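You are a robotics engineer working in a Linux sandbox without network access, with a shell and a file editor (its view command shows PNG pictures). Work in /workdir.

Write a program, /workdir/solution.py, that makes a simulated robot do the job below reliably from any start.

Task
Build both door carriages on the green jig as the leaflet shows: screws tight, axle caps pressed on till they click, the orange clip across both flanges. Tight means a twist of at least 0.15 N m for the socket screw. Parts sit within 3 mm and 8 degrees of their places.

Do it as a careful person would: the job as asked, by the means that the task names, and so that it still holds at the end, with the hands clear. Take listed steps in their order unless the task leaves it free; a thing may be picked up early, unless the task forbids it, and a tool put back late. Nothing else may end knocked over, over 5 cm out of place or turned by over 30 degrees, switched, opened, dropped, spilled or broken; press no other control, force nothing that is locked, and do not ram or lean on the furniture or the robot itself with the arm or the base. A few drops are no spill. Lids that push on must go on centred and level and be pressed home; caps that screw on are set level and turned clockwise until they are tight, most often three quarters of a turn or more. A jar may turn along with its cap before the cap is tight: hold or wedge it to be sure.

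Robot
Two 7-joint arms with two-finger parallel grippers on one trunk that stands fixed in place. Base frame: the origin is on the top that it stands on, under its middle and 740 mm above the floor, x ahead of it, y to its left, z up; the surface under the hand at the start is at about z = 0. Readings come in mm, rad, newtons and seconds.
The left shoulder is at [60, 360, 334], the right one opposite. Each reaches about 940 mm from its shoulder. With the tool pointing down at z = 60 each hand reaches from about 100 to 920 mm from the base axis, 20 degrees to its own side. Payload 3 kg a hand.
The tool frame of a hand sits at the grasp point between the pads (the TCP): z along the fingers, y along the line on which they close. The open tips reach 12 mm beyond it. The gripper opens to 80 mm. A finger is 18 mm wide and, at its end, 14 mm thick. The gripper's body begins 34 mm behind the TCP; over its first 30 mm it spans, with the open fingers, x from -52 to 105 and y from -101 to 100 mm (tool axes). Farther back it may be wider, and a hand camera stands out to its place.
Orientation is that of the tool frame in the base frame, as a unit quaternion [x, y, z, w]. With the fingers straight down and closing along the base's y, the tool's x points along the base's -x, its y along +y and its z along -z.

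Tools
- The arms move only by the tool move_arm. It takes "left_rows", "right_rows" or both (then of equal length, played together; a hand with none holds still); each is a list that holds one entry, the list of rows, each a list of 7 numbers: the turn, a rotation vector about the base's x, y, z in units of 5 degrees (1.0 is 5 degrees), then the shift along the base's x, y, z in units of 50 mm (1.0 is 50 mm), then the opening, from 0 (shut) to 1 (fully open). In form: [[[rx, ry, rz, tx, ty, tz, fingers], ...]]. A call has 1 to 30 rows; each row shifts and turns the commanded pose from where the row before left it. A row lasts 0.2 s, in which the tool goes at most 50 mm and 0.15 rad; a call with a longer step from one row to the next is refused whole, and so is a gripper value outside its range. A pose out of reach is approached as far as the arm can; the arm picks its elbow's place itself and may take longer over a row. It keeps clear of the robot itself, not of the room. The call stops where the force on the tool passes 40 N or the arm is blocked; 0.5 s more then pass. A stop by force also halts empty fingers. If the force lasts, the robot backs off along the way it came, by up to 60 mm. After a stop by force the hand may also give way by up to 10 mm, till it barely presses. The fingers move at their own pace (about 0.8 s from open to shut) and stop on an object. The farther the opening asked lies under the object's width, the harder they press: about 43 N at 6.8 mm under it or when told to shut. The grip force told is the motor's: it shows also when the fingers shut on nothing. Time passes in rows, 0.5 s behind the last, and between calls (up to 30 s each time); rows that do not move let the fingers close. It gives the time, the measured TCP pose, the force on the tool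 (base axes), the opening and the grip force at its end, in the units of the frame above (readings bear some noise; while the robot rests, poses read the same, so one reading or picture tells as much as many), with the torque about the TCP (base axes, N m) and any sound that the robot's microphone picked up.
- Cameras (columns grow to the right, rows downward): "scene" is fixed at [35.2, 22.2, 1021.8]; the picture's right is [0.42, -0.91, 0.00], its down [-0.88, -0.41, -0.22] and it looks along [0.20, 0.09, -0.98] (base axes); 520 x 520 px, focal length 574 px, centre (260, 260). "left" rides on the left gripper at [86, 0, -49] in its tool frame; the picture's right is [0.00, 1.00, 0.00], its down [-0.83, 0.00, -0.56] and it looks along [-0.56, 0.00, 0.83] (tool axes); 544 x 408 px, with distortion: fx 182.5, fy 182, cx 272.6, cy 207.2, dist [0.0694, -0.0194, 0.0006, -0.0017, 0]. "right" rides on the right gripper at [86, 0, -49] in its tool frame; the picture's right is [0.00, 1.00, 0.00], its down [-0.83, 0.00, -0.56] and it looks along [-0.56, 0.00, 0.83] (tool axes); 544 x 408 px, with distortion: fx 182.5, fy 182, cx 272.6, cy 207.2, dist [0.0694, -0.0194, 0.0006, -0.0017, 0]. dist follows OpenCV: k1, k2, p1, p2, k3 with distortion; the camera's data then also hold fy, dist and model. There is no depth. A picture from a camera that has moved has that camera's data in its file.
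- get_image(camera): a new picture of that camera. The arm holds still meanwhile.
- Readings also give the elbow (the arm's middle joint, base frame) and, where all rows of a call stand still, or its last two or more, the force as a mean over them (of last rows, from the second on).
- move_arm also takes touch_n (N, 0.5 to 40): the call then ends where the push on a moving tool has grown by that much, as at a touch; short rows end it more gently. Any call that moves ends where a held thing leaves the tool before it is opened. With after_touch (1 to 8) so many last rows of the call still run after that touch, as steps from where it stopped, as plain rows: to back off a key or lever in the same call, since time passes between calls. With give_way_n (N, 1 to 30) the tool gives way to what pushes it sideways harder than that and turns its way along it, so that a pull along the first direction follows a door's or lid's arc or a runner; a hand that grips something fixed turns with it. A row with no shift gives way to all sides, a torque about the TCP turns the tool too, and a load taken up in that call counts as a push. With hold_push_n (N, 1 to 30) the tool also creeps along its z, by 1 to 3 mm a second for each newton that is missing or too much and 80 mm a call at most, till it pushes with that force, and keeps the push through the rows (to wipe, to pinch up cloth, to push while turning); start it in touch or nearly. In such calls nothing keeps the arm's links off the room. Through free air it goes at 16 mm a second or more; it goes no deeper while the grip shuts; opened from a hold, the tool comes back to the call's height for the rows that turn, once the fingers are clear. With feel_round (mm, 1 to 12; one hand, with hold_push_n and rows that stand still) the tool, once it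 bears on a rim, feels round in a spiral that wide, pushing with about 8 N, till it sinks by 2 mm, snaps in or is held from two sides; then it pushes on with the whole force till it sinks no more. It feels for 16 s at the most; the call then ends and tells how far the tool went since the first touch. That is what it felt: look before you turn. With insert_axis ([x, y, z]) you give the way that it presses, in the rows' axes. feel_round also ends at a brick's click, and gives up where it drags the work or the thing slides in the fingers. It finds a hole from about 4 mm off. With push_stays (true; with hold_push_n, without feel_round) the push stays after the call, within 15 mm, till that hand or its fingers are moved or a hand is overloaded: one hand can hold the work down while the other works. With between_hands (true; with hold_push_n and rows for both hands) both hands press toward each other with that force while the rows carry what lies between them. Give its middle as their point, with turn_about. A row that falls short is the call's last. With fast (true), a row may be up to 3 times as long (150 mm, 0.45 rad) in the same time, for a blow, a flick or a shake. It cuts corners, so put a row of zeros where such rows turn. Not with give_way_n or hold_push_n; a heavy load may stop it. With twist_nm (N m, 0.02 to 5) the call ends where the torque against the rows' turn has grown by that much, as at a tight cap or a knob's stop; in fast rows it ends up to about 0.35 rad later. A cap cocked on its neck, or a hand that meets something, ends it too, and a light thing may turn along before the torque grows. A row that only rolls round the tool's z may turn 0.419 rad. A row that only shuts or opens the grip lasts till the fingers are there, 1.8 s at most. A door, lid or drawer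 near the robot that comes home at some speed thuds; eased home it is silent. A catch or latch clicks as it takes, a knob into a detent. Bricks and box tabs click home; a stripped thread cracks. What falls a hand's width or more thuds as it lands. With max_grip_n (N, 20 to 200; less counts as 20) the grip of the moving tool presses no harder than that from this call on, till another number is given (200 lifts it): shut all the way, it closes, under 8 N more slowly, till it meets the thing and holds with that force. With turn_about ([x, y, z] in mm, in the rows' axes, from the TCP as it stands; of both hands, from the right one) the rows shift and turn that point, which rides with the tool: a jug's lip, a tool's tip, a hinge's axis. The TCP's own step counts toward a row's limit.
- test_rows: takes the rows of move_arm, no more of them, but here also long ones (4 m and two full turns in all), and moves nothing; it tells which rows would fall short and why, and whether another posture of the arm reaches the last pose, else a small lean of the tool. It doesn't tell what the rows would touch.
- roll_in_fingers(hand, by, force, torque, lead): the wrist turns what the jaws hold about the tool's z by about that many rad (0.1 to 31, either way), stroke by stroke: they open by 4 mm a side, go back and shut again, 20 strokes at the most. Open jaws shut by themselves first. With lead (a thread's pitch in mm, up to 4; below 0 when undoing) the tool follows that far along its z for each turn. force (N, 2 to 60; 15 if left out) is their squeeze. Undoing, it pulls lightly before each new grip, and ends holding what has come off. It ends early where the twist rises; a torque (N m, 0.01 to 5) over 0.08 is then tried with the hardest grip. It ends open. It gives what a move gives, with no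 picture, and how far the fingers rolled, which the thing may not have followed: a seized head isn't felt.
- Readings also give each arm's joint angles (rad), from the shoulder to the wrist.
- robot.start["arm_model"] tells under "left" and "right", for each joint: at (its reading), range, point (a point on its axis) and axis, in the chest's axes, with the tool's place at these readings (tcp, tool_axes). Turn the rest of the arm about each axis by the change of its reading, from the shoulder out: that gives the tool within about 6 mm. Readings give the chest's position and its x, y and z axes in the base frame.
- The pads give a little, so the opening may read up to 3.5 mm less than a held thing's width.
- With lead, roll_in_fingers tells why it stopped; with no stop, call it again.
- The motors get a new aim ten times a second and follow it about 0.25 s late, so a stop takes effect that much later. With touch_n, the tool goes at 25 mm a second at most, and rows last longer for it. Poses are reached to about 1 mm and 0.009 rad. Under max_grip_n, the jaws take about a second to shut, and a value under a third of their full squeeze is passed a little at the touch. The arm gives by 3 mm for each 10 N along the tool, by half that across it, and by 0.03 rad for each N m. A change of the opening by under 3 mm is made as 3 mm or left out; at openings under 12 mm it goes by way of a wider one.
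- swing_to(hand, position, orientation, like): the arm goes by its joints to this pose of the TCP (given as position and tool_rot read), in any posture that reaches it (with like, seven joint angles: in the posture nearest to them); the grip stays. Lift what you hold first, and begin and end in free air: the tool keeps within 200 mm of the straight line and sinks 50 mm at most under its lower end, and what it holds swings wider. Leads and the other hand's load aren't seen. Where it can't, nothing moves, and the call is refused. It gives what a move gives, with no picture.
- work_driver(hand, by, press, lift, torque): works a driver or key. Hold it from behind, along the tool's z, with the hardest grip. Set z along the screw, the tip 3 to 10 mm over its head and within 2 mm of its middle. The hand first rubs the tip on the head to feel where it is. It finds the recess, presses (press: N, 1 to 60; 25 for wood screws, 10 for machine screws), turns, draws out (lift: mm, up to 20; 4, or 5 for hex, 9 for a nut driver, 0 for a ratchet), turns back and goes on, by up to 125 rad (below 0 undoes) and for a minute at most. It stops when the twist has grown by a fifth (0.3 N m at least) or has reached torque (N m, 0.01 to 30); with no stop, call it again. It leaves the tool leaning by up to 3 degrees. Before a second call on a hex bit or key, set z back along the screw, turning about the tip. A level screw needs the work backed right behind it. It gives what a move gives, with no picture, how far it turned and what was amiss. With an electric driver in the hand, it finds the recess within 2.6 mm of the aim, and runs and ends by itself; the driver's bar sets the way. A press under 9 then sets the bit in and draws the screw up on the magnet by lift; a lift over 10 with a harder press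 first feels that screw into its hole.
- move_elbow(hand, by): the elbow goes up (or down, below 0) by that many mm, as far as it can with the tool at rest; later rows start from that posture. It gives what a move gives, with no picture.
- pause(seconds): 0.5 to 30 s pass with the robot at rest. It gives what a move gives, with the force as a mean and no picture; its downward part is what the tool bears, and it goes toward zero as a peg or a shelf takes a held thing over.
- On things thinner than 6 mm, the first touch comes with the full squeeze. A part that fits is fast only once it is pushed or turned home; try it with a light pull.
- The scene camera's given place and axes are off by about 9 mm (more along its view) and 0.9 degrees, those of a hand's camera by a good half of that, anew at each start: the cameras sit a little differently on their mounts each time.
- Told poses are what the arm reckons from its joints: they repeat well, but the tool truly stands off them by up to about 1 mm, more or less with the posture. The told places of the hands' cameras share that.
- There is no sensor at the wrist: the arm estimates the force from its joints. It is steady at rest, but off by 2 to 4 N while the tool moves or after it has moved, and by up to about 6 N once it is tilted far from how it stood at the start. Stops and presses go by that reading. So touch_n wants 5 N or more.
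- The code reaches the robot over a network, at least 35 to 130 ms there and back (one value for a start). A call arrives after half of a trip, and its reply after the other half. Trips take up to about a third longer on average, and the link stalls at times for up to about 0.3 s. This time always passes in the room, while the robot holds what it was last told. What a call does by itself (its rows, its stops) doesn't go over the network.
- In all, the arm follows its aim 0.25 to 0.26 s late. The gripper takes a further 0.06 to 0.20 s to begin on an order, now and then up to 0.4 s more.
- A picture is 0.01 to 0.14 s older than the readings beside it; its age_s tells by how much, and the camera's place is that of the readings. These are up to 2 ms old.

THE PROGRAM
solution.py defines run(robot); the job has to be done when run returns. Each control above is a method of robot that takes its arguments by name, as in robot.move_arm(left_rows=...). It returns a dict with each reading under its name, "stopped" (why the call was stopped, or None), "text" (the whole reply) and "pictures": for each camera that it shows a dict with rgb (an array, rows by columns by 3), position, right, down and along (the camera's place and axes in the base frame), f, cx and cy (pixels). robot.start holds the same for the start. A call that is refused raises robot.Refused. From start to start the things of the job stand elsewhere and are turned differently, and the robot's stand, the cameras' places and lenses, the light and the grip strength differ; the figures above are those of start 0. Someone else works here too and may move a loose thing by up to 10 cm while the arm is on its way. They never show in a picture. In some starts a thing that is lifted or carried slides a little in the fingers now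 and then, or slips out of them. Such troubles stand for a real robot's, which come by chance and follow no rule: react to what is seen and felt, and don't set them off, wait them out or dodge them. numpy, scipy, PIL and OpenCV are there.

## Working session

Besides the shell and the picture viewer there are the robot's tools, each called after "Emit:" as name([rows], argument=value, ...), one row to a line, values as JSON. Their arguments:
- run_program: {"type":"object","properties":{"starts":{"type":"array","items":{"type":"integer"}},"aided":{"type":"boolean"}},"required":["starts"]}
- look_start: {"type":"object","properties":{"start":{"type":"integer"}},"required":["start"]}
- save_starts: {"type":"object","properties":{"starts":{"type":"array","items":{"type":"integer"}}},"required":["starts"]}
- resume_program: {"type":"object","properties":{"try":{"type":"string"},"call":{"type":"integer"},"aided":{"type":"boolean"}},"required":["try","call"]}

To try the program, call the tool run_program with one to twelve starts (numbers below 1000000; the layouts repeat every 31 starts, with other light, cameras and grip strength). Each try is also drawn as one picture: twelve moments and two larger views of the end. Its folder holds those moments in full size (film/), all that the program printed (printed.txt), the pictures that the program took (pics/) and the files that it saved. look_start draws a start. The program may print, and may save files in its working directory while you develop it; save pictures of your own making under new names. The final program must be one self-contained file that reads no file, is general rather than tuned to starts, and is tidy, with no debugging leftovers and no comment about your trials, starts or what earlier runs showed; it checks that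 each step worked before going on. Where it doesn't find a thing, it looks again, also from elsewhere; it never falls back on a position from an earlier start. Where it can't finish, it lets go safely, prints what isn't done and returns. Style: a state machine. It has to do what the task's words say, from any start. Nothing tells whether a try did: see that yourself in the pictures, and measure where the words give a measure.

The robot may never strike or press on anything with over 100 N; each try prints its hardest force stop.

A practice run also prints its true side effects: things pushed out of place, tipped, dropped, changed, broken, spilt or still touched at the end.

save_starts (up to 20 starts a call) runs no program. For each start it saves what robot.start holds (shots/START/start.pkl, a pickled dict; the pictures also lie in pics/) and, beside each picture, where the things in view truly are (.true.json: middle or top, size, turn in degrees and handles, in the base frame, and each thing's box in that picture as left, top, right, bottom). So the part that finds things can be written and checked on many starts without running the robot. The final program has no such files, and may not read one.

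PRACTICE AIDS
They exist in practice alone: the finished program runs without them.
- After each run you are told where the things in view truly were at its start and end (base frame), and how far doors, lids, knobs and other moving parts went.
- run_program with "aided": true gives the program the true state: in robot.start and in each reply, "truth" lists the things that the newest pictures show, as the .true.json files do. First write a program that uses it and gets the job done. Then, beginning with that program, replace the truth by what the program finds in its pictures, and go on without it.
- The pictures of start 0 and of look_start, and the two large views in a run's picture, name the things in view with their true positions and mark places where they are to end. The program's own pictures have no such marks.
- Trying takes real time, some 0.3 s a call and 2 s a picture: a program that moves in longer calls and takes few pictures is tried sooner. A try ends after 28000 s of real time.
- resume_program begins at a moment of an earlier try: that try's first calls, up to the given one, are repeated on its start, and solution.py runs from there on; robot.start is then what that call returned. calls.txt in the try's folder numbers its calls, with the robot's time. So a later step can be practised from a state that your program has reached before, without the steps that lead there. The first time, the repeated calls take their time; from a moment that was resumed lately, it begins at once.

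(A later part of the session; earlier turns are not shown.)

Emit:
run_program(starts=[2,11,3,4,7,8], aided=true)

```text
start 2: the program ran to its end; ended at 1003 s after 677 calls; force stops 0; side effects: none; picture: runs/032_start2/film.png
truly, at the start (base frame, mm): roller bracket middle [363.0, 513.0, 13.0], turned -34.0 degrees; anti-jump block middle [227.0, 121.0, 11.0], turned -23.0 degrees; door wheel middle [201.0, 191.0, 6.0], turned -92.0 degrees; door wheel middle [235.0, 496.0, 6.0], turned -63.0 degrees; roller bracket middle [490.0, 376.0, 13.0], turned -79.0 degrees; anti-jump block middle [575.0, -232.0, 11.0], turned -45.0 degrees; door wheel middle [439.0, 252.0, 6.0], turned 44.0 degrees; door wheel middle [228.0, 593.0, 6.0], turned 23.0 degrees; pair clip middle [363.0, -119.0, 9.0], turned 11.0 degrees; socket screw middle [283.0, -146.0, 5.0], turned -14.0 degrees; axle cap middle [262.0, -260.0, 6.0], turned -7.0 degrees; axle cap middle [424.0, -2.0, 6.0], turned -58.0 degrees; leaflet middle [614.0, 49.0, 133.0], turned -92.0 degrees; hex key middle [416.0, -379.0, 54.0], turned -72.0 degrees; leaflet middle [931.0, 80.0, 133.0], turned 90.0 degrees; screw holder middle [401.0, -332.0, 16.0], turned -72.0 degrees
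truly, at the end (base frame, mm): roller bracket middle [316.0, 155.0, 31.0], turned -90.0 degrees; anti-jump block middle [323.0, 155.0, 33.0], turned -90.0 degrees; door wheel middle [332.0, 192.0, 30.0], turned -32.0 degrees; door wheel middle [332.0, -32.0, 30.0], turned -78.0 degrees; roller bracket middle [317.0, 5.0, 31.0], turned -90.0 degrees; anti-jump block middle [324.0, 5.0, 33.0], turned -90.0 degrees; door wheel middle [332.0, 118.0, 30.0], turned 44.0 degrees; door wheel middle [332.0, 42.0, 30.0], turned -128.0 degrees; pair clip middle [285.0, 81.0, 42.0], turned -90.0 degrees; socket screw middle [310.0, 155.0, 31.0], turned -14.0 degrees; axle cap middle [332.0, 118.0, 43.0], turned -22.0 degrees; axle cap middle [332.0, -32.0, 43.0], turned 107.0 degrees; socket screw middle [310.0, 5.0, 31.0], turned 80.0 degrees; axle cap middle [332.0, 192.0, 43.0], turned -105.0 degrees; axle cap middle [332.0, 42.0, 43.0], turned -171.0 degrees; hex key middle [416.0, -379.0, 54.0], turned -72.0 degrees
Both carriages are built.
clock 1003 real 1204 cpu 47 calls 677 stage 3 search 0 inspect 5 shove 3 approach 22
#622 PICK cap: the fingers met something on their way to the cap

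start 11: the program ran to its end; ended at 1012 s after 669 calls; force stops 2, the hardest at 40 N; side effects: none; picture: runs/032_start11/film.png
truly, at the start (base frame, mm): roller bracket middle [173.0, 68.0, 13.0], turned -106.0 degrees; anti-jump block middle [444.0, -165.0, 11.0], turned 7.0 degrees; door wheel middle [196.0, 418.0, 6.0], turned 163.0 degrees; door wheel middle [511.0, 335.0, 6.0], turned -10.0 degrees; roller bracket middle [424.0, 190.0, 13.0], turned -149.0 degrees; anti-jump block middle [216.0, -486.0, 11.0], turned 63.0 degrees; door wheel middle [413.0, -69.0, 6.0], turned 4.0 degrees; door wheel middle [182.0, 200.0, 6.0], turned 168.0 degrees; pair clip middle [419.0, -271.0, 9.0], turned -179.0 degrees; socket screw middle [405.0, -378.0, 5.0], turned -23.0 degrees; axle cap middle [119.0, -261.0, 6.0], turned 113.0 degrees; axle cap middle [255.0, -317.0, 6.0], turned 162.0 degrees; socket screw middle [371.0, -330.0, 5.0], turned -72.0 degrees; axle cap middle [228.0, -201.0, 6.0], turned -46.0 degrees; axle cap middle [310.0, -323.0, 6.0], turned 61.0 degrees; hex key middle [483.0, -488.0, 54.0], turned -74.0 degrees
truly, at the end (base frame, mm): roller bracket middle [317.0, -195.0, 31.0], turned -90.0 degrees; anti-jump block middle [323.0, -46.0, 33.0], turned -90.0 degrees; door wheel middle [332.0, -232.0, 30.0], turned 44.0 degrees; door wheel middle [332.0, -82.0, 30.0], turned -72.0 degrees; roller bracket middle [317.0, -45.0, 31.0], turned -90.0 degrees; anti-jump block middle [324.0, -195.0, 33.0], turned -89.0 degrees; door wheel middle [333.0, -8.0, 30.0], turned -116.0 degrees; door wheel middle [332.0, -159.0, 30.0], turned -176.0 degrees; pair clip middle [285.0, -121.0, 42.0], turned 90.0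 degrees; socket screw middle [310.0, -45.0, 31.0], turned -38.0 degrees; axle cap middle [332.0, -82.0, 43.0], turned 128.0 degrees; axle cap middle [332.0, -232.0, 43.0], turned -123.0 degrees; socket screw middle [310.0, -195.0, 31.0], turned -31.0 degrees; axle cap middle [332.0, -8.0, 43.0], turned -121.0 degrees; axle cap middle [332.0, -158.0, 43.0], turned -149.0 degrees; hex key middle [483.0, -488.0, 54.0], turned -74.0 degrees
Both carriages are built.
clock 1012 real 1291 cpu 45 calls 669 stage 6 search 0 inspect 0 shove 0 approach 23

start 3: the program ran to its end; ended at 939 s after 643 calls; force stops 0; side effects: none; picture: runs/032_start3/film.png
truly, at the start (base frame, mm): roller bracket middle [271.0, 306.0, 13.0], turned -5.0 degrees; anti-jump block middle [128.0, -44.0, 11.0], turned -135.0 degrees; door wheel middle [423.0, 398.0, 6.0], turned 143.0 degrees; door wheel middle [437.0, 91.0, 6.0], turned 32.0 degrees; roller bracket middle [446.0, 278.0, 13.0], turned -46.0 degrees; anti-jump block middle [415.0, -464.0, 11.0], turned -36.0 degrees; door wheel middle [334.0, 188.0, 6.0], turned -24.0 degrees; pair clip middle [426.0, -161.0, 9.0], turned -160.0 degrees; socket screw middle [438.0, -309.0, 5.0], turned -40.0 degrees; axle cap middle [339.0, -271.0, 6.0], turned -40.0 degrees; axle cap middle [156.0, -106.0, 6.0], turned 70.0 degrees; socket screw middle [392.0, -286.0, 5.0], turned -60.0 degrees; axle cap middle [174.0, -451.0, 6.0], turned -117.0 degrees; axle cap middle [372.0, -222.0, 6.0], turned -171.0 degrees; leaflet middle [600.0, -51.0, 133.0], turned -91.0 degrees; hex key middle [333.0, -472.0, 54.0], turned -94.0 degrees
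truly, at the end (base frame, mm): roller bracket middle [266.0, -95.0, 31.0], turned -90.0 degrees; anti-jump block middle [274.0, -95.0, 33.0], turned -90.0 degrees; door wheel middle [282.0, -58.0, 30.0], turned -13.0 degrees; door wheel middle [282.0, 19.0, 30.0], turned -27.0 degrees; roller bracket middle [267.0, 55.0, 31.0], turned -90.0 degrees; anti-jump block middle [274.0, 55.0, 33.0], turned -90.0 degrees; door wheel middle [282.0, 93.0, 30.0], turned 36.0 degrees; door wheel middle [282.0, -132.0, 30.0], turned -31.0 degrees; pair clip middle [235.0, -20.0, 42.0], turned 89.0 degrees; socket screw middle [260.0, -95.0, 31.0], turned -38.0 degrees; axle cap middle [282.0, 18.0, 43.0], turned -22.0 degrees; axle cap middle [282.0, -58.0, 43.0], turned 12.0 degrees; socket screw middle [260.0, 55.0, 31.0], turned -35.0 degrees; axle cap middle [282.0, -132.0, 43.0], turned 4.0 degrees; axle cap middle [282.0, 92.0, 43.0], turned 174.0 degrees; hex key middle [333.0, -472.0, 54.0], turned -94.0 degrees
Both carriages are built.
clock 939 real 1220 cpu 39 calls 643 stage 3 search 1 inspect 2 shove 0 approach 22
#462 CARRY wheel: the part left the fingers

start 4: the program ran to its end; ended at 887 s after 620 calls; force stops 0; side effects: none; picture: runs/032_start4/film.png
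truly, at the start (base frame, mm): roller bracket middle [435.0, 501.0, 13.0], turned -108.0 degrees; anti-jump block middle [369.0, -321.0, 11.0], turned 136.0 degrees; door wheel middle [313.0, 556.0, 6.0], turned -153.0 degrees; door wheel middle [143.0, 260.0, 6.0], turned 4.0 degrees; roller bracket middle [321.0, 376.0, 13.0], turned -108.0 degrees; anti-jump block middle [449.0, 99.0, 11.0], turned -10.0 degrees; door wheel middle [414.0, 225.0, 6.0], turned -171.0 degrees; door wheel middle [498.0, 328.0, 6.0], turned -114.0 degrees; pair clip middle [390.0, -213.0, 9.0], turned 120.0 degrees; socket screw middle [211.0, -270.0, 5.0], turned -112.0 degrees; axle cap middle [500.0, 48.0, 6.0], turned -179.0 degrees; axle cap middle [171.0, -159.0, 6.0], turned 67.0 degrees; socket screw middle [272.0, -393.0, 5.0], turned -45.0 degrees; axle cap middle [284.0, -314.0, 6.0], turned 73.0 degrees; axle cap middle [180.0, -7.0, 6.0], turned 16.0 degrees; hex key middle [535.0, -277.0, 54.0], turned -59.0 degrees
truly, at the end (base frame, mm): roller bracket middle [316.0, 155.0, 31.0], turned -90.0 degrees; anti-jump block middle [324.0, 4.0, 33.0], turned -90.0 degrees; door wheel middle [332.0, 119.0, 30.0], turned 72.0 degrees; door wheel middle [332.0, -33.0, 30.0], turned -19.0 degrees; roller bracket middle [317.0, 5.0, 31.0], turned -90.0 degrees; anti-jump block middle [324.0, 155.0, 33.0], turned -90.0 degrees; door wheel middle [332.0, 192.0, 30.0], turned 98.0 degrees; door wheel middle [333.0, 41.0, 30.0], turned -160.0 degrees; pair clip middle [285.0, 81.0, 42.0], turned -90.0 degrees; socket screw middle [310.0, 5.0, 31.0], turned -38.0 degrees; axle cap middle [332.0, 118.0, 43.0], turned -104.0 degrees; axle cap middle [332.0, 42.0, 43.0], turned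 52.0 degrees; socket screw middle [310.0, 155.0, 31.0], turned -5.0 degrees; axle cap middle [332.0, -32.0, 43.0], turned 71.0 degrees; axle cap middle [332.0, 192.0, 43.0], turned -45.0 degrees
Both carriages are built.
clock 887 real 1135 cpu 42 calls 620 stage 3 search 1 inspect 3 shove 0 approach 22
#96 CARRY bracket: the part left the fingers
#452 PICK wheel: the right arm fell short

start 7: the program ran to its end; ended at 864 s after 614 calls; force stops 0; side effects: none; picture: runs/032_start7/film.png
truly, at the start (base frame, mm): roller bracket middle [197.0, 526.0, 13.0], turned -16.0 degrees; anti-jump block middle [467.0, 133.0, 11.0], turned -99.0 degrees; door wheel middle [129.0, 170.0, 6.0], turned 27.0 degrees; door wheel middle [224.0, 250.0, 6.0], turned 170.0 degrees; roller bracket middle [507.0, 527.0, 13.0], turned -51.0 degrees; anti-jump block middle [152.0, -58.0, 11.0], turned -135.0 degrees; door wheel middle [466.0, 678.0, 6.0], turned -111.0 degrees; door wheel middle [318.0, 681.0, 6.0], turned -79.0 degrees; pair clip middle [448.0, 14.0, 9.0], turned 58.0 degrees; socket screw middle [273.0, -233.0, 5.0], turned -115.0 degrees; axle cap middle [372.0, -73.0, 6.0], turned 139.0 degrees; socket screw middle [278.0, -317.0, 5.0], turned 135.0 degrees; axle cap middle [233.0, 76.0, 6.0], turned -6.0 degrees; axle cap middle [289.0, -52.0, 6.0], turned 59.0 degrees; leaflet middle [647.0, 161.0, 133.0], turned -91.0 degrees; hex key middle [424.0, -248.0, 54.0], turned -81.0 degrees
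truly, at the end (base frame, mm): roller bracket middle [316.0, 105.0, 31.0], turned -90.0 degrees; anti-jump block middle [323.0, 255.0, 33.0], turned -89.0 degrees; door wheel middle [331.0, 292.0, 30.0], turned 28.0 degrees; door wheel middle [332.0, 218.0, 30.0], turned -115.0 degrees; roller bracket middle [316.0, 255.0, 31.0], turned -90.0 degrees; anti-jump block middle [323.0, 104.0, 33.0], turned -90.0 degrees; door wheel middle [332.0, 68.0, 30.0], turned 173.0 degrees; door wheel middle [332.0, 142.0, 30.0], turned 145.0 degrees; pair clip middle [285.0, 180.0, 42.0], turned 90.0 degrees; socket screw middle [310.0, 255.0, 31.0], turned -67.0 degrees; axle cap middle [332.0, 68.0, 43.0], turned 76.0 degrees; axle cap middle [332.0, 142.0, 43.0], turned 168.0 degrees; socket screw middle [310.0, 105.0, 31.0], turned -12.0 degrees; axle cap middle [332.0, 292.0, 43.0], turned 70.0 degrees; axle cap middle [332.0, 218.0, 43.0], turned 74.0 degrees
Both carriages are built.
clock 864 real 1131 cpu 37 calls 614 stage 3 search 0 inspect 0 shove 0 approach 18

start 8: the program ran to its end; ended at 854 s after 590 calls; force stops 0; side effects: none; picture: runs/032_start8/film.png
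truly, at the start (base frame, mm): roller bracket middle [216.0, 293.0, 13.0], turned -22.0 degrees; anti-jump block middle [172.0, -42.0, 11.0], turned -66.0 degrees; door wheel middle [288.0, 460.0, 6.0], turned -156.0 degrees; door wheel middle [376.0, 512.0, 6.0], turned -146.0 degrees; roller bracket middle [387.0, 316.0, 13.0], turned -176.0 degrees; anti-jump block middle [223.0, 54.0, 11.0], turned 55.0 degrees; door wheel middle [505.0, 123.0, 6.0], turned 131.0 degrees; door wheel middle [300.0, 526.0, 6.0], turned -170.0 degrees; pair clip middle [415.0, 126.0, 9.0], turned 93.0 degrees; socket screw middle [460.0, -111.0, 5.0], turned 29.0 degrees; axle cap middle [258.0, -201.0, 6.0], turned -21.0 degrees; axle cap middle [444.0, -52.0, 6.0], turned -82.0 degrees; socket screw middle [296.0, 95.0, 24.0], turned 110.0 degrees; axle cap middle [485.0, -379.0, 6.0], turned 55.0 degrees; axle cap middle [234.0, -250.0, 6.0], turned -106.0 degrees; leaflet middle [652.0, 94.0, 133.0], turned -91.0 degrees
truly, at the end (base frame, mm): roller bracket middle [317.0, 5.0, 31.0], turned -90.0 degrees; anti-jump block middle [324.0, 155.0, 33.0], turned -90.0 degrees; door wheel middle [332.0, -32.0, 30.0], turned -110.0 degrees; door wheel middle [332.0, 118.0, 30.0], turned -67.0 degrees; roller bracket middle [317.0, 155.0, 31.0], turned -90.0 degrees; anti-jump block middle [324.0, 5.0, 33.0], turned -90.0 degrees; door wheel middle [332.0, 192.0, 30.0], turned -154.0 degrees; door wheel middle [332.0, 43.0, 30.0], turned 85.0 degrees; pair clip middle [285.0, 80.0, 42.0], turned 90.0 degrees; socket screw middle [310.0, 5.0, 31.0], turned -9.0 degrees; axle cap middle [332.0, 43.0, 43.0], turned -36.0 degrees; axle cap middle [332.0, 192.0, 43.0], turned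 -112.0 degrees; socket screw middle [310.0, 155.0, 31.0], turned -6.0 degrees; axle cap middle [332.0, 118.0, 43.0], turned 85.0 degrees; axle cap middle [332.0, -31.0, 43.0], turned -76.0 degrees
Both carriages are built.
clock 854 real 1066 cpu 34 calls 590 stage 2 search 0 inspect 1 shove 0 approach 20
```

```bash
cd /workdir; ls; wc -l src/*.py dev/*; cat dev/build.sh dev/lg.sh
```

```text
dev
pics
runs
shots
solution.py
src
start0
tmp
     97 src/10_head.py
    128 src/20_shapes.py
     36 src/25_things.py
    208 src/30_camera.py
    309 src/40_sight.py
    110 src/50_chain.py
    233 src/55_room.py
    324 src/60_arm.py
    424 src/70_plan.py
    452 src/90_job.py
      0 dev/__pycache__
     31 dev/base0.py
     74 dev/base1.py
      2 dev/build.sh
     73 dev/cal0.py
     31 dev/cam0.py
     38 dev/data.py
     27 dev/dims.py
      9 dev/drops.py
    101 dev/fit0.py
     14 dev/fit1.py
     18 dev/kin0.py
     24 dev/lay.py
      3 dev/lg.sh
     27 dev/meas0.py
     10 dev/mont.py
     40 dev/rec.py
      8 dev/smont.py
     93 dev/spy.py
     21 dev/survey0.py
     19 dev/why.py
   2984 total
#!/bin/bash
cd /workdir; cat src/*.py > solution.py; [ "$1" = final ] || cat dev/spy.py >> solution.py; python -c "import ast;ast.parse(open('solution.py').read())" && wc -l solution.py
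#!/bin/bash
# lg.sh run from to
awk -v a=$2 -v b=$3 '{ if (match($0,/#[0-9]+/)) n=substr($0,RSTART+1,RLENGTH-1)+0; if (n>=a && n<=b) print }' /workdir/runs/$1/log.txt | sed -E 's/stopped in row [0-9]* \([a-z]* hand\)://; s/; the commanded.*//; s/the force on the tool changed by as much as was asked/TOUCH/; s/the torque grew by the amount asked/TWIST/; s/move_ //; s/^ +/ /; s/-0\.0/0/g; s/\.0([],])/\1/g; s/, /,/g' | cut -c1-200wc: dev/__pycache__: Is a directory
```

```bash
cd /workdir; cat src/10_head.py src/20_shapes.py src/25_things.py
```

```text
"""Builds two sliding-door carriages on the green jig with a two-armed robot.

A state machine surveys the table with the hand cameras and then works through the leaflet: brackets,
blocks, screws, wheels, caps, clip.  Each part is looked at, picked, measured in the fingers, fitted by
touch and checked.  Lengths are in mm, forces in N, and poses are 4 x 4 matrices in the base frame.
"""
import itertools
from collections import Counter
from contextlib import contextmanager, suppress
from dataclasses import dataclass
from enum import Enum, auto
from functools import cached_property

import cv2
import numpy as np
from scipy.ndimage import binary_fill_holes, maximum_filter1d
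from scipy.optimize import least_squares
from scipy.spatial.transform import Rotation

cv2.setNumThreads(1)

UP = np.array([0.0, 0.0, 1.0])
LEVEL = np.eye(4)


class Trouble(Exception):
    """A step did not go as planned; the state machine looks again and retries."""


# ---------------------------------------------------------------------------------------------- frames

def frame(x=0.0, y=0.0, z=0.0, yaw=0.0, pitch=0.0, roll=0.0):
    """Pose from a position and angles in degrees about z, then the new y, then the new x."""
    a, b, c = np.radians([yaw, pitch, roll])
    ca, sa, cb, sb, cc, sc = np.cos(a), np.sin(a), np.cos(b), np.sin(b), np.cos(c), np.sin(c)
    return np.array([[ca * cb, ca * sb * sc - sa * cc, ca * sb * cc + sa * sc, x],
                     [sa * cb, sa * sb * sc + ca * cc, sa * sb * cc - ca * sc, y],
                     [-sb, cb * sc, cb * cc, z],
                     [0.0, 0.0, 0.0, 1.0]])


def tool_frame(x, y, z, yaw=0.0, tilt=0.0):
    """Tool pose with the fingers down; the camera looks toward yaw, and a positive tilt raises it."""
    return frame(x, y, z, yaw, 180.0 + tilt)


def rigid(position, rotation):
    pose = np.eye(4)
    pose[:3, :3], pose[:3, 3] = rotation, position
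    return pose


def inverse(pose):
    return rigid(-pose[:3, :3].T @ pose[:3, 3], pose[:3, :3].T)


def carry(pose, points):
    """Points given in the frame (or the stack of frames) pose, in the frame that pose is given in."""
    return np.asarray(points, float) @ np.swapaxes(pose[..., :3, :3], -1, -2) + (
        pose[:3, 3] if pose.ndim == 2 else pose[:, None, :3, 3])


def shifted(pose, by):
    moved = pose.copy()
    moved[..., :3, 3] += by
    return moved


def turn_between(start, goal):
    """Rotation vector, in base axes, that takes the one orientation to the other."""
    return Rotation.from_matrix(goal[..., :3, :3] @ np.swapaxes(start[..., :3, :3], -1, -2)).as_rotvec()


def gap(a, b):
    """Distance in mm and angle in degrees between two poses."""
    return norm(a[:3, 3] - b[:3, 3]), np.degrees(norm(turn_between(a, b)))


def between(start, goal, step, turn):
    """Poses on the straight way to goal, at most step mm and turn rad apart."""
    shift, spin = goal[:3, 3] - start[:3, 3], turn_between(start, goal)
    count = max(1, int(np.ceil(max(norm(shift) / step, norm(spin) / turn))))
    return [rigid(start[:3, 3] + shift * s, Rotation.from_rotvec(spin * s).as_matrix() @ start[:3, :3])
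            for s in np.arange(1, count + 1) / count]


def heading(pose):
    return np.degrees(np.arctan2(pose[1, 0], pose[0, 0]))


def norm(vectors):
    return np.linalg.norm(vectors, axis=-1)


def unit(vectors):
    return vectors / np.maximum(norm(vectors), 1e-9)[..., None]


# ---------------------------------------------------------------------------------------------- shapes

class Box:
    """A box along the axes of its part."""

    def __init__(self, low, high):
        self.low, self.high = np.array(low, float), np.array(high, float)
        points, tangents = [], []
        for axis in range(3):
            count = int(np.clip((self.high - self.low)[axis] / 3, 2, 16))
            others = [(axis + 1) % 3, (axis + 2) % 3]
            for corner in itertools.product(*np.c_[self.low, self.high][others]):
                edge = np.empty((count, 3))
                edge[:, axis] = np.linspace(self.low[axis], self.high[axis], 2 * count + 1)[1::2]
                edge[:, others] = corner
                points.append(edge)
                tangents.append(np.tile(np.eye(3)[axis], (count, 1)))
        self.outline = np.vstack(points), np.vstack(tangents)
        self.corners = np.array(list(itertools.product(*np.c_[self.low, self.high])))

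    def edges(self, eye):
        """Points on the edges, and the edges' directions there."""
        return self.outline

    def distance(self, points):
        beyond = np.abs(points - (self.low + self.high) / 2) - (self.high - self.low) / 2
        return norm(np.maximum(beyond, 0)) + np.minimum(beyond.max(-1), 0)

    def hides(self, points, eye):
        """Which of the points the shape hides from the eye."""
        rays = eye - points + 1e-9
        first, second = (self.low + 0.05 - points) / rays, (self.high - 0.05 - points) / rays
        enter, leave = np.minimum(first, second).max(1), np.maximum(first, second).min(1)
        return (enter < leave) & (leave > 0) & (enter < 1)


class Cylinder:
    """A cylinder along the z axis of its part."""

    def __init__(self, x, y, radius, bottom, top):
        self.centre, self.radius, self.bottom, self.top = np.array([x, y], float), radius, bottom, top
        angles = np.linspace(0, 2 * np.pi, 4 * int(np.clip(radius * 0.8, 3, 8)), endpoint=False)
        self.spokes = np.c_[np.cos(angles), np.sin(angles)]
        self.corners = np.vstack([self.rim(bottom)[0], self.rim(top)[0]])

    def rim(self, height):
        level = np.zeros(len(self.spokes))
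        return (np.c_[self.centre + self.radius * self.spokes, level + height],
                np.c_[-self.spokes[:, 1], self.spokes[:, 0], level])

    def edges(self, eye):
        toward = eye[:2] - self.centre
        spread = np.arccos(min(self.radius / max(norm(toward), 1e-6), 1))
        heights = np.linspace(self.bottom, self.top, 2 * int(np.clip((self.top - self.bottom) / 2, 1, 8)) + 1)[1::2]
        pieces = [self.rim(self.bottom), self.rim(self.top)]
        for angle in np.arctan2(toward[1], toward[0]) + np.array([spread, -spread]):
            foot = self.centre + self.radius * np.array([np.cos(angle), np.sin(angle)])
            pieces.append((np.c_[np.tile(foot, (len(heights), 1)), heights], np.tile(UP, (len(heights), 1))))
        return tuple(np.vstack(column) for column in zip(*pieces))

    def distance(self, points):
        across = norm(points[..., :2] - self.centre) - self.radius
        along = np.abs(points[..., 2] - (self.bottom + self.top) / 2) - (self.top - self.bottom) / 2
        return np.hypot(np.maximum(across, 0), np.maximum(along, 0)) + np.minimum(np.maximum(across, along), 0)

    def hides(self, points, eye):
        rays, offsets = eye - points + 1e-9, points[:, :2] - self.centre
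        a, b = (rays[:, :2] ** 2).sum(1), (offsets * rays[:, :2]).sum(1)
        square = b * b - a * ((offsets ** 2).sum(1) - (self.radius - 0.05) ** 2)
        root = np.sqrt(np.maximum(square, 0))
        first = (self.bottom + 0.05 - points[:, 2]) / rays[:, 2]
        second = (self.top - 0.05 - points[:, 2]) / rays[:, 2]
        enter = np.maximum((-b - root) / a, np.minimum(first, second))
        leave = np.minimum((-b + root) / a, np.maximum(first, second))
        return (square > 0) & (enter < leave) & (leave > 0) & (enter < 1)


class Kind:
    """What a thing is made of: solids, and rings (x, y, radius, height) that show on its faces."""

    def __init__(self, name, solids, rings=(), colour=None, period=360, margin=0.0, rest=LEVEL, hollow=None):
        self.name, self.solids, self.colour, self.margin = name, solids, colour, margin
        self.rest = rest                        # how it usually lies on a level top
        self.hollow = hollow                    # points in an opening of its underside, and points on the rim around it
        self.period = period                    # the turn about its z after which it looks the same; 0 if round
        self.rings = [Cylinder(x, y, radius, z, z).rim(z) for x, y, radius, z in rings]
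        self.corners = np.vstack([solid.corners for solid in solids])
        self.middle = (self.corners.min(0) + self.corners.max(0)) / 2
        self.radius, self.size = norm(self.corners - self.middle).max(), np.ptp(self.corners, axis=0)
        self.skin = np.vstack([solid.edges(self.middle + 1000)[0] for solid in solids])

    def distance(self, points):
        return np.min([solid.distance(points) for solid in self.solids], 0) - self.margin


@dataclass(eq=False)
class Thing:
    kind: Kind
    pose: np.ndarray
    doubt: float = 0.0                          # how far off the pose may be, in mm
    checked: bool = True                        # whether it is known how it lies
    astray: np.ndarray = None                   # its pose over the top under it, unless it lies in its usual way

    @property
    def lie(self):
        return self.kind.rest if self.astray is None else self.astray

    @property
    def ground(self):
        """The frame of the top under it."""
        return self.pose @ inverse(self.lie)

    @property
    def middle(self):
        return carry(self.pose, self.kind.middle)

    @property
    def skin(self):
        return carry(self.pose, self.kind.skin)

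    def distance(self, points):
        return self.kind.distance(carry(inverse(self.pose), points))

    def hides(self, points, eye):
        """Which of the points it hides from the eye."""
        local = carry(inverse(self.pose), np.vstack([points, eye]))
        return np.any([solid.hides(local[:-1], local[-1]) for solid in self.kind.solids], 0)

# ---------------------------------------------------------------------------------------------- things

BOTH = (-1, 1)
BRACKET = Kind('bracket', [Box((-56, -29.5, 0), (56, 33.5, 4)), Box((-56, -33.5, 0), (56, -29.5, 26)),
                           Cylinder(0, 15.5, 2.2, 4, 10)]
               + [Cylinder(37 * side, 15.5, 7, 4, 6) for side in BOTH]
               + [Cylinder(37 * side, 15.5, 4, 6, 25.3) for side in BOTH]
               + [Box((12.5 * side - 1, -18.5, 4), (12.5 * side + 1, -6.5, 8)) for side in BOTH],
               [(-40, -14.5, 3.3, 4), (40, -14.5, 3.3, 4), (0, -6.5, 4, 4)], 'grey')
BLOCK = Kind('block', [Box((-10.7, -25.1, 0.3), (10.7, 17.7, 13.7)), Box((-10.7, 17.7, 0.3), (10.7, 25.1, 21.7))],
             [(0, -13.5, 4.5, 14), (0, 8.5, 3, 14)], 'blue')
SCREW = Kind('screw', [Cylinder(0, 0, 3.5, 0, 18), Cylinder(0, 0, 6.4, 18, 26)], [], 'black', 0,
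             rest=frame(z=2.9, pitch=79))
WHEEL = Kind('wheel', [Cylinder(0, 0, 16.8, 0, 2.6), Cylinder(0, 0, 13, 2.6, 10), Cylinder(0, 0, 16.8, 10, 11.6)],
             [(0, 0, 8.5, 11.6), (0, 0, 3.9, 11.6)], 'grey', 0)
CAP = Kind('cap', [Cylinder(0, 0, 7.8, 0, 10.2)], [(0, 0, 6.6, 11.7)], 'red', 0,
           hollow=[Cylinder(0, 0, radius, 0, 0).rim(0)[0] for radius in (1.5, 6)])
CLIP = Kind('clip', [Box((-44.8, -6.8, 0), (44.8, 6.8, 17.7))], [], 'orange', 180,
            hollow=[[(x, y * side, 0) for x in range(-36, 37, 8) for side in BOTH] for y in (0.7, 4.8)])
PARTS = (BRACKET, BLOCK, CLIP, WHEEL, CAP, SCREW)

JIG = Kind('jig', [Box((-149.7, -52.2, 0), (149.7, 52.2, 17.6))]
           + [Cylinder(x, -13.5, 2.4, 17.6, 26.8) for x in (-115, -35, 35, 115)], [], 'green', 180)
TABS = Kind('jig tabs', [Box((150, -12, 0), (174, 12, 5)), Box((-174, -12, 0), (-150, 12, 5))])
KEY = Kind('key', [Box((-10.2, -35, 81.6), (10.2, 35, 100.6))], [], 'red', 180, margin=4)
HOLDER = Kind('key holder', [Box((-125, -35, 0), (25, 35, 32)), Cylinder(0, 0, 3, 32, 82)], [], 'wood', margin=1)
LEAFLET = Kind('leaflet', [Box((0, -210, 0), (4, 210, 297))], [], 'paper', margin=6)
LEAN = frame(pitch=27)
STAND = Kind('leaflet stand', [Box((5, -205, 0), (193, 205, 6)), Box((50, -190, 0), (150, 190, 100))], margin=3)
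WALL = Kind('back wall', [Box((195, -900, 0), (240, 900, 230))], margin=10)

POST = Kind('post', [Cylinder(0, 0, 50, 0, 90), Box((-125, -26, 88), (82, 26, 118))], margin=3)
MAST = Kind('mast', [Cylinder(0, 0, 25, 0, 950)], margin=14)
FOOT = Kind('arm base', [Cylinder(0, 0, 74, 0, 120), Box((-155, -96, 0), (-5, 96, 90)), Cylinder(0, 0, 60, 0, 300)],
            margin=22)
```

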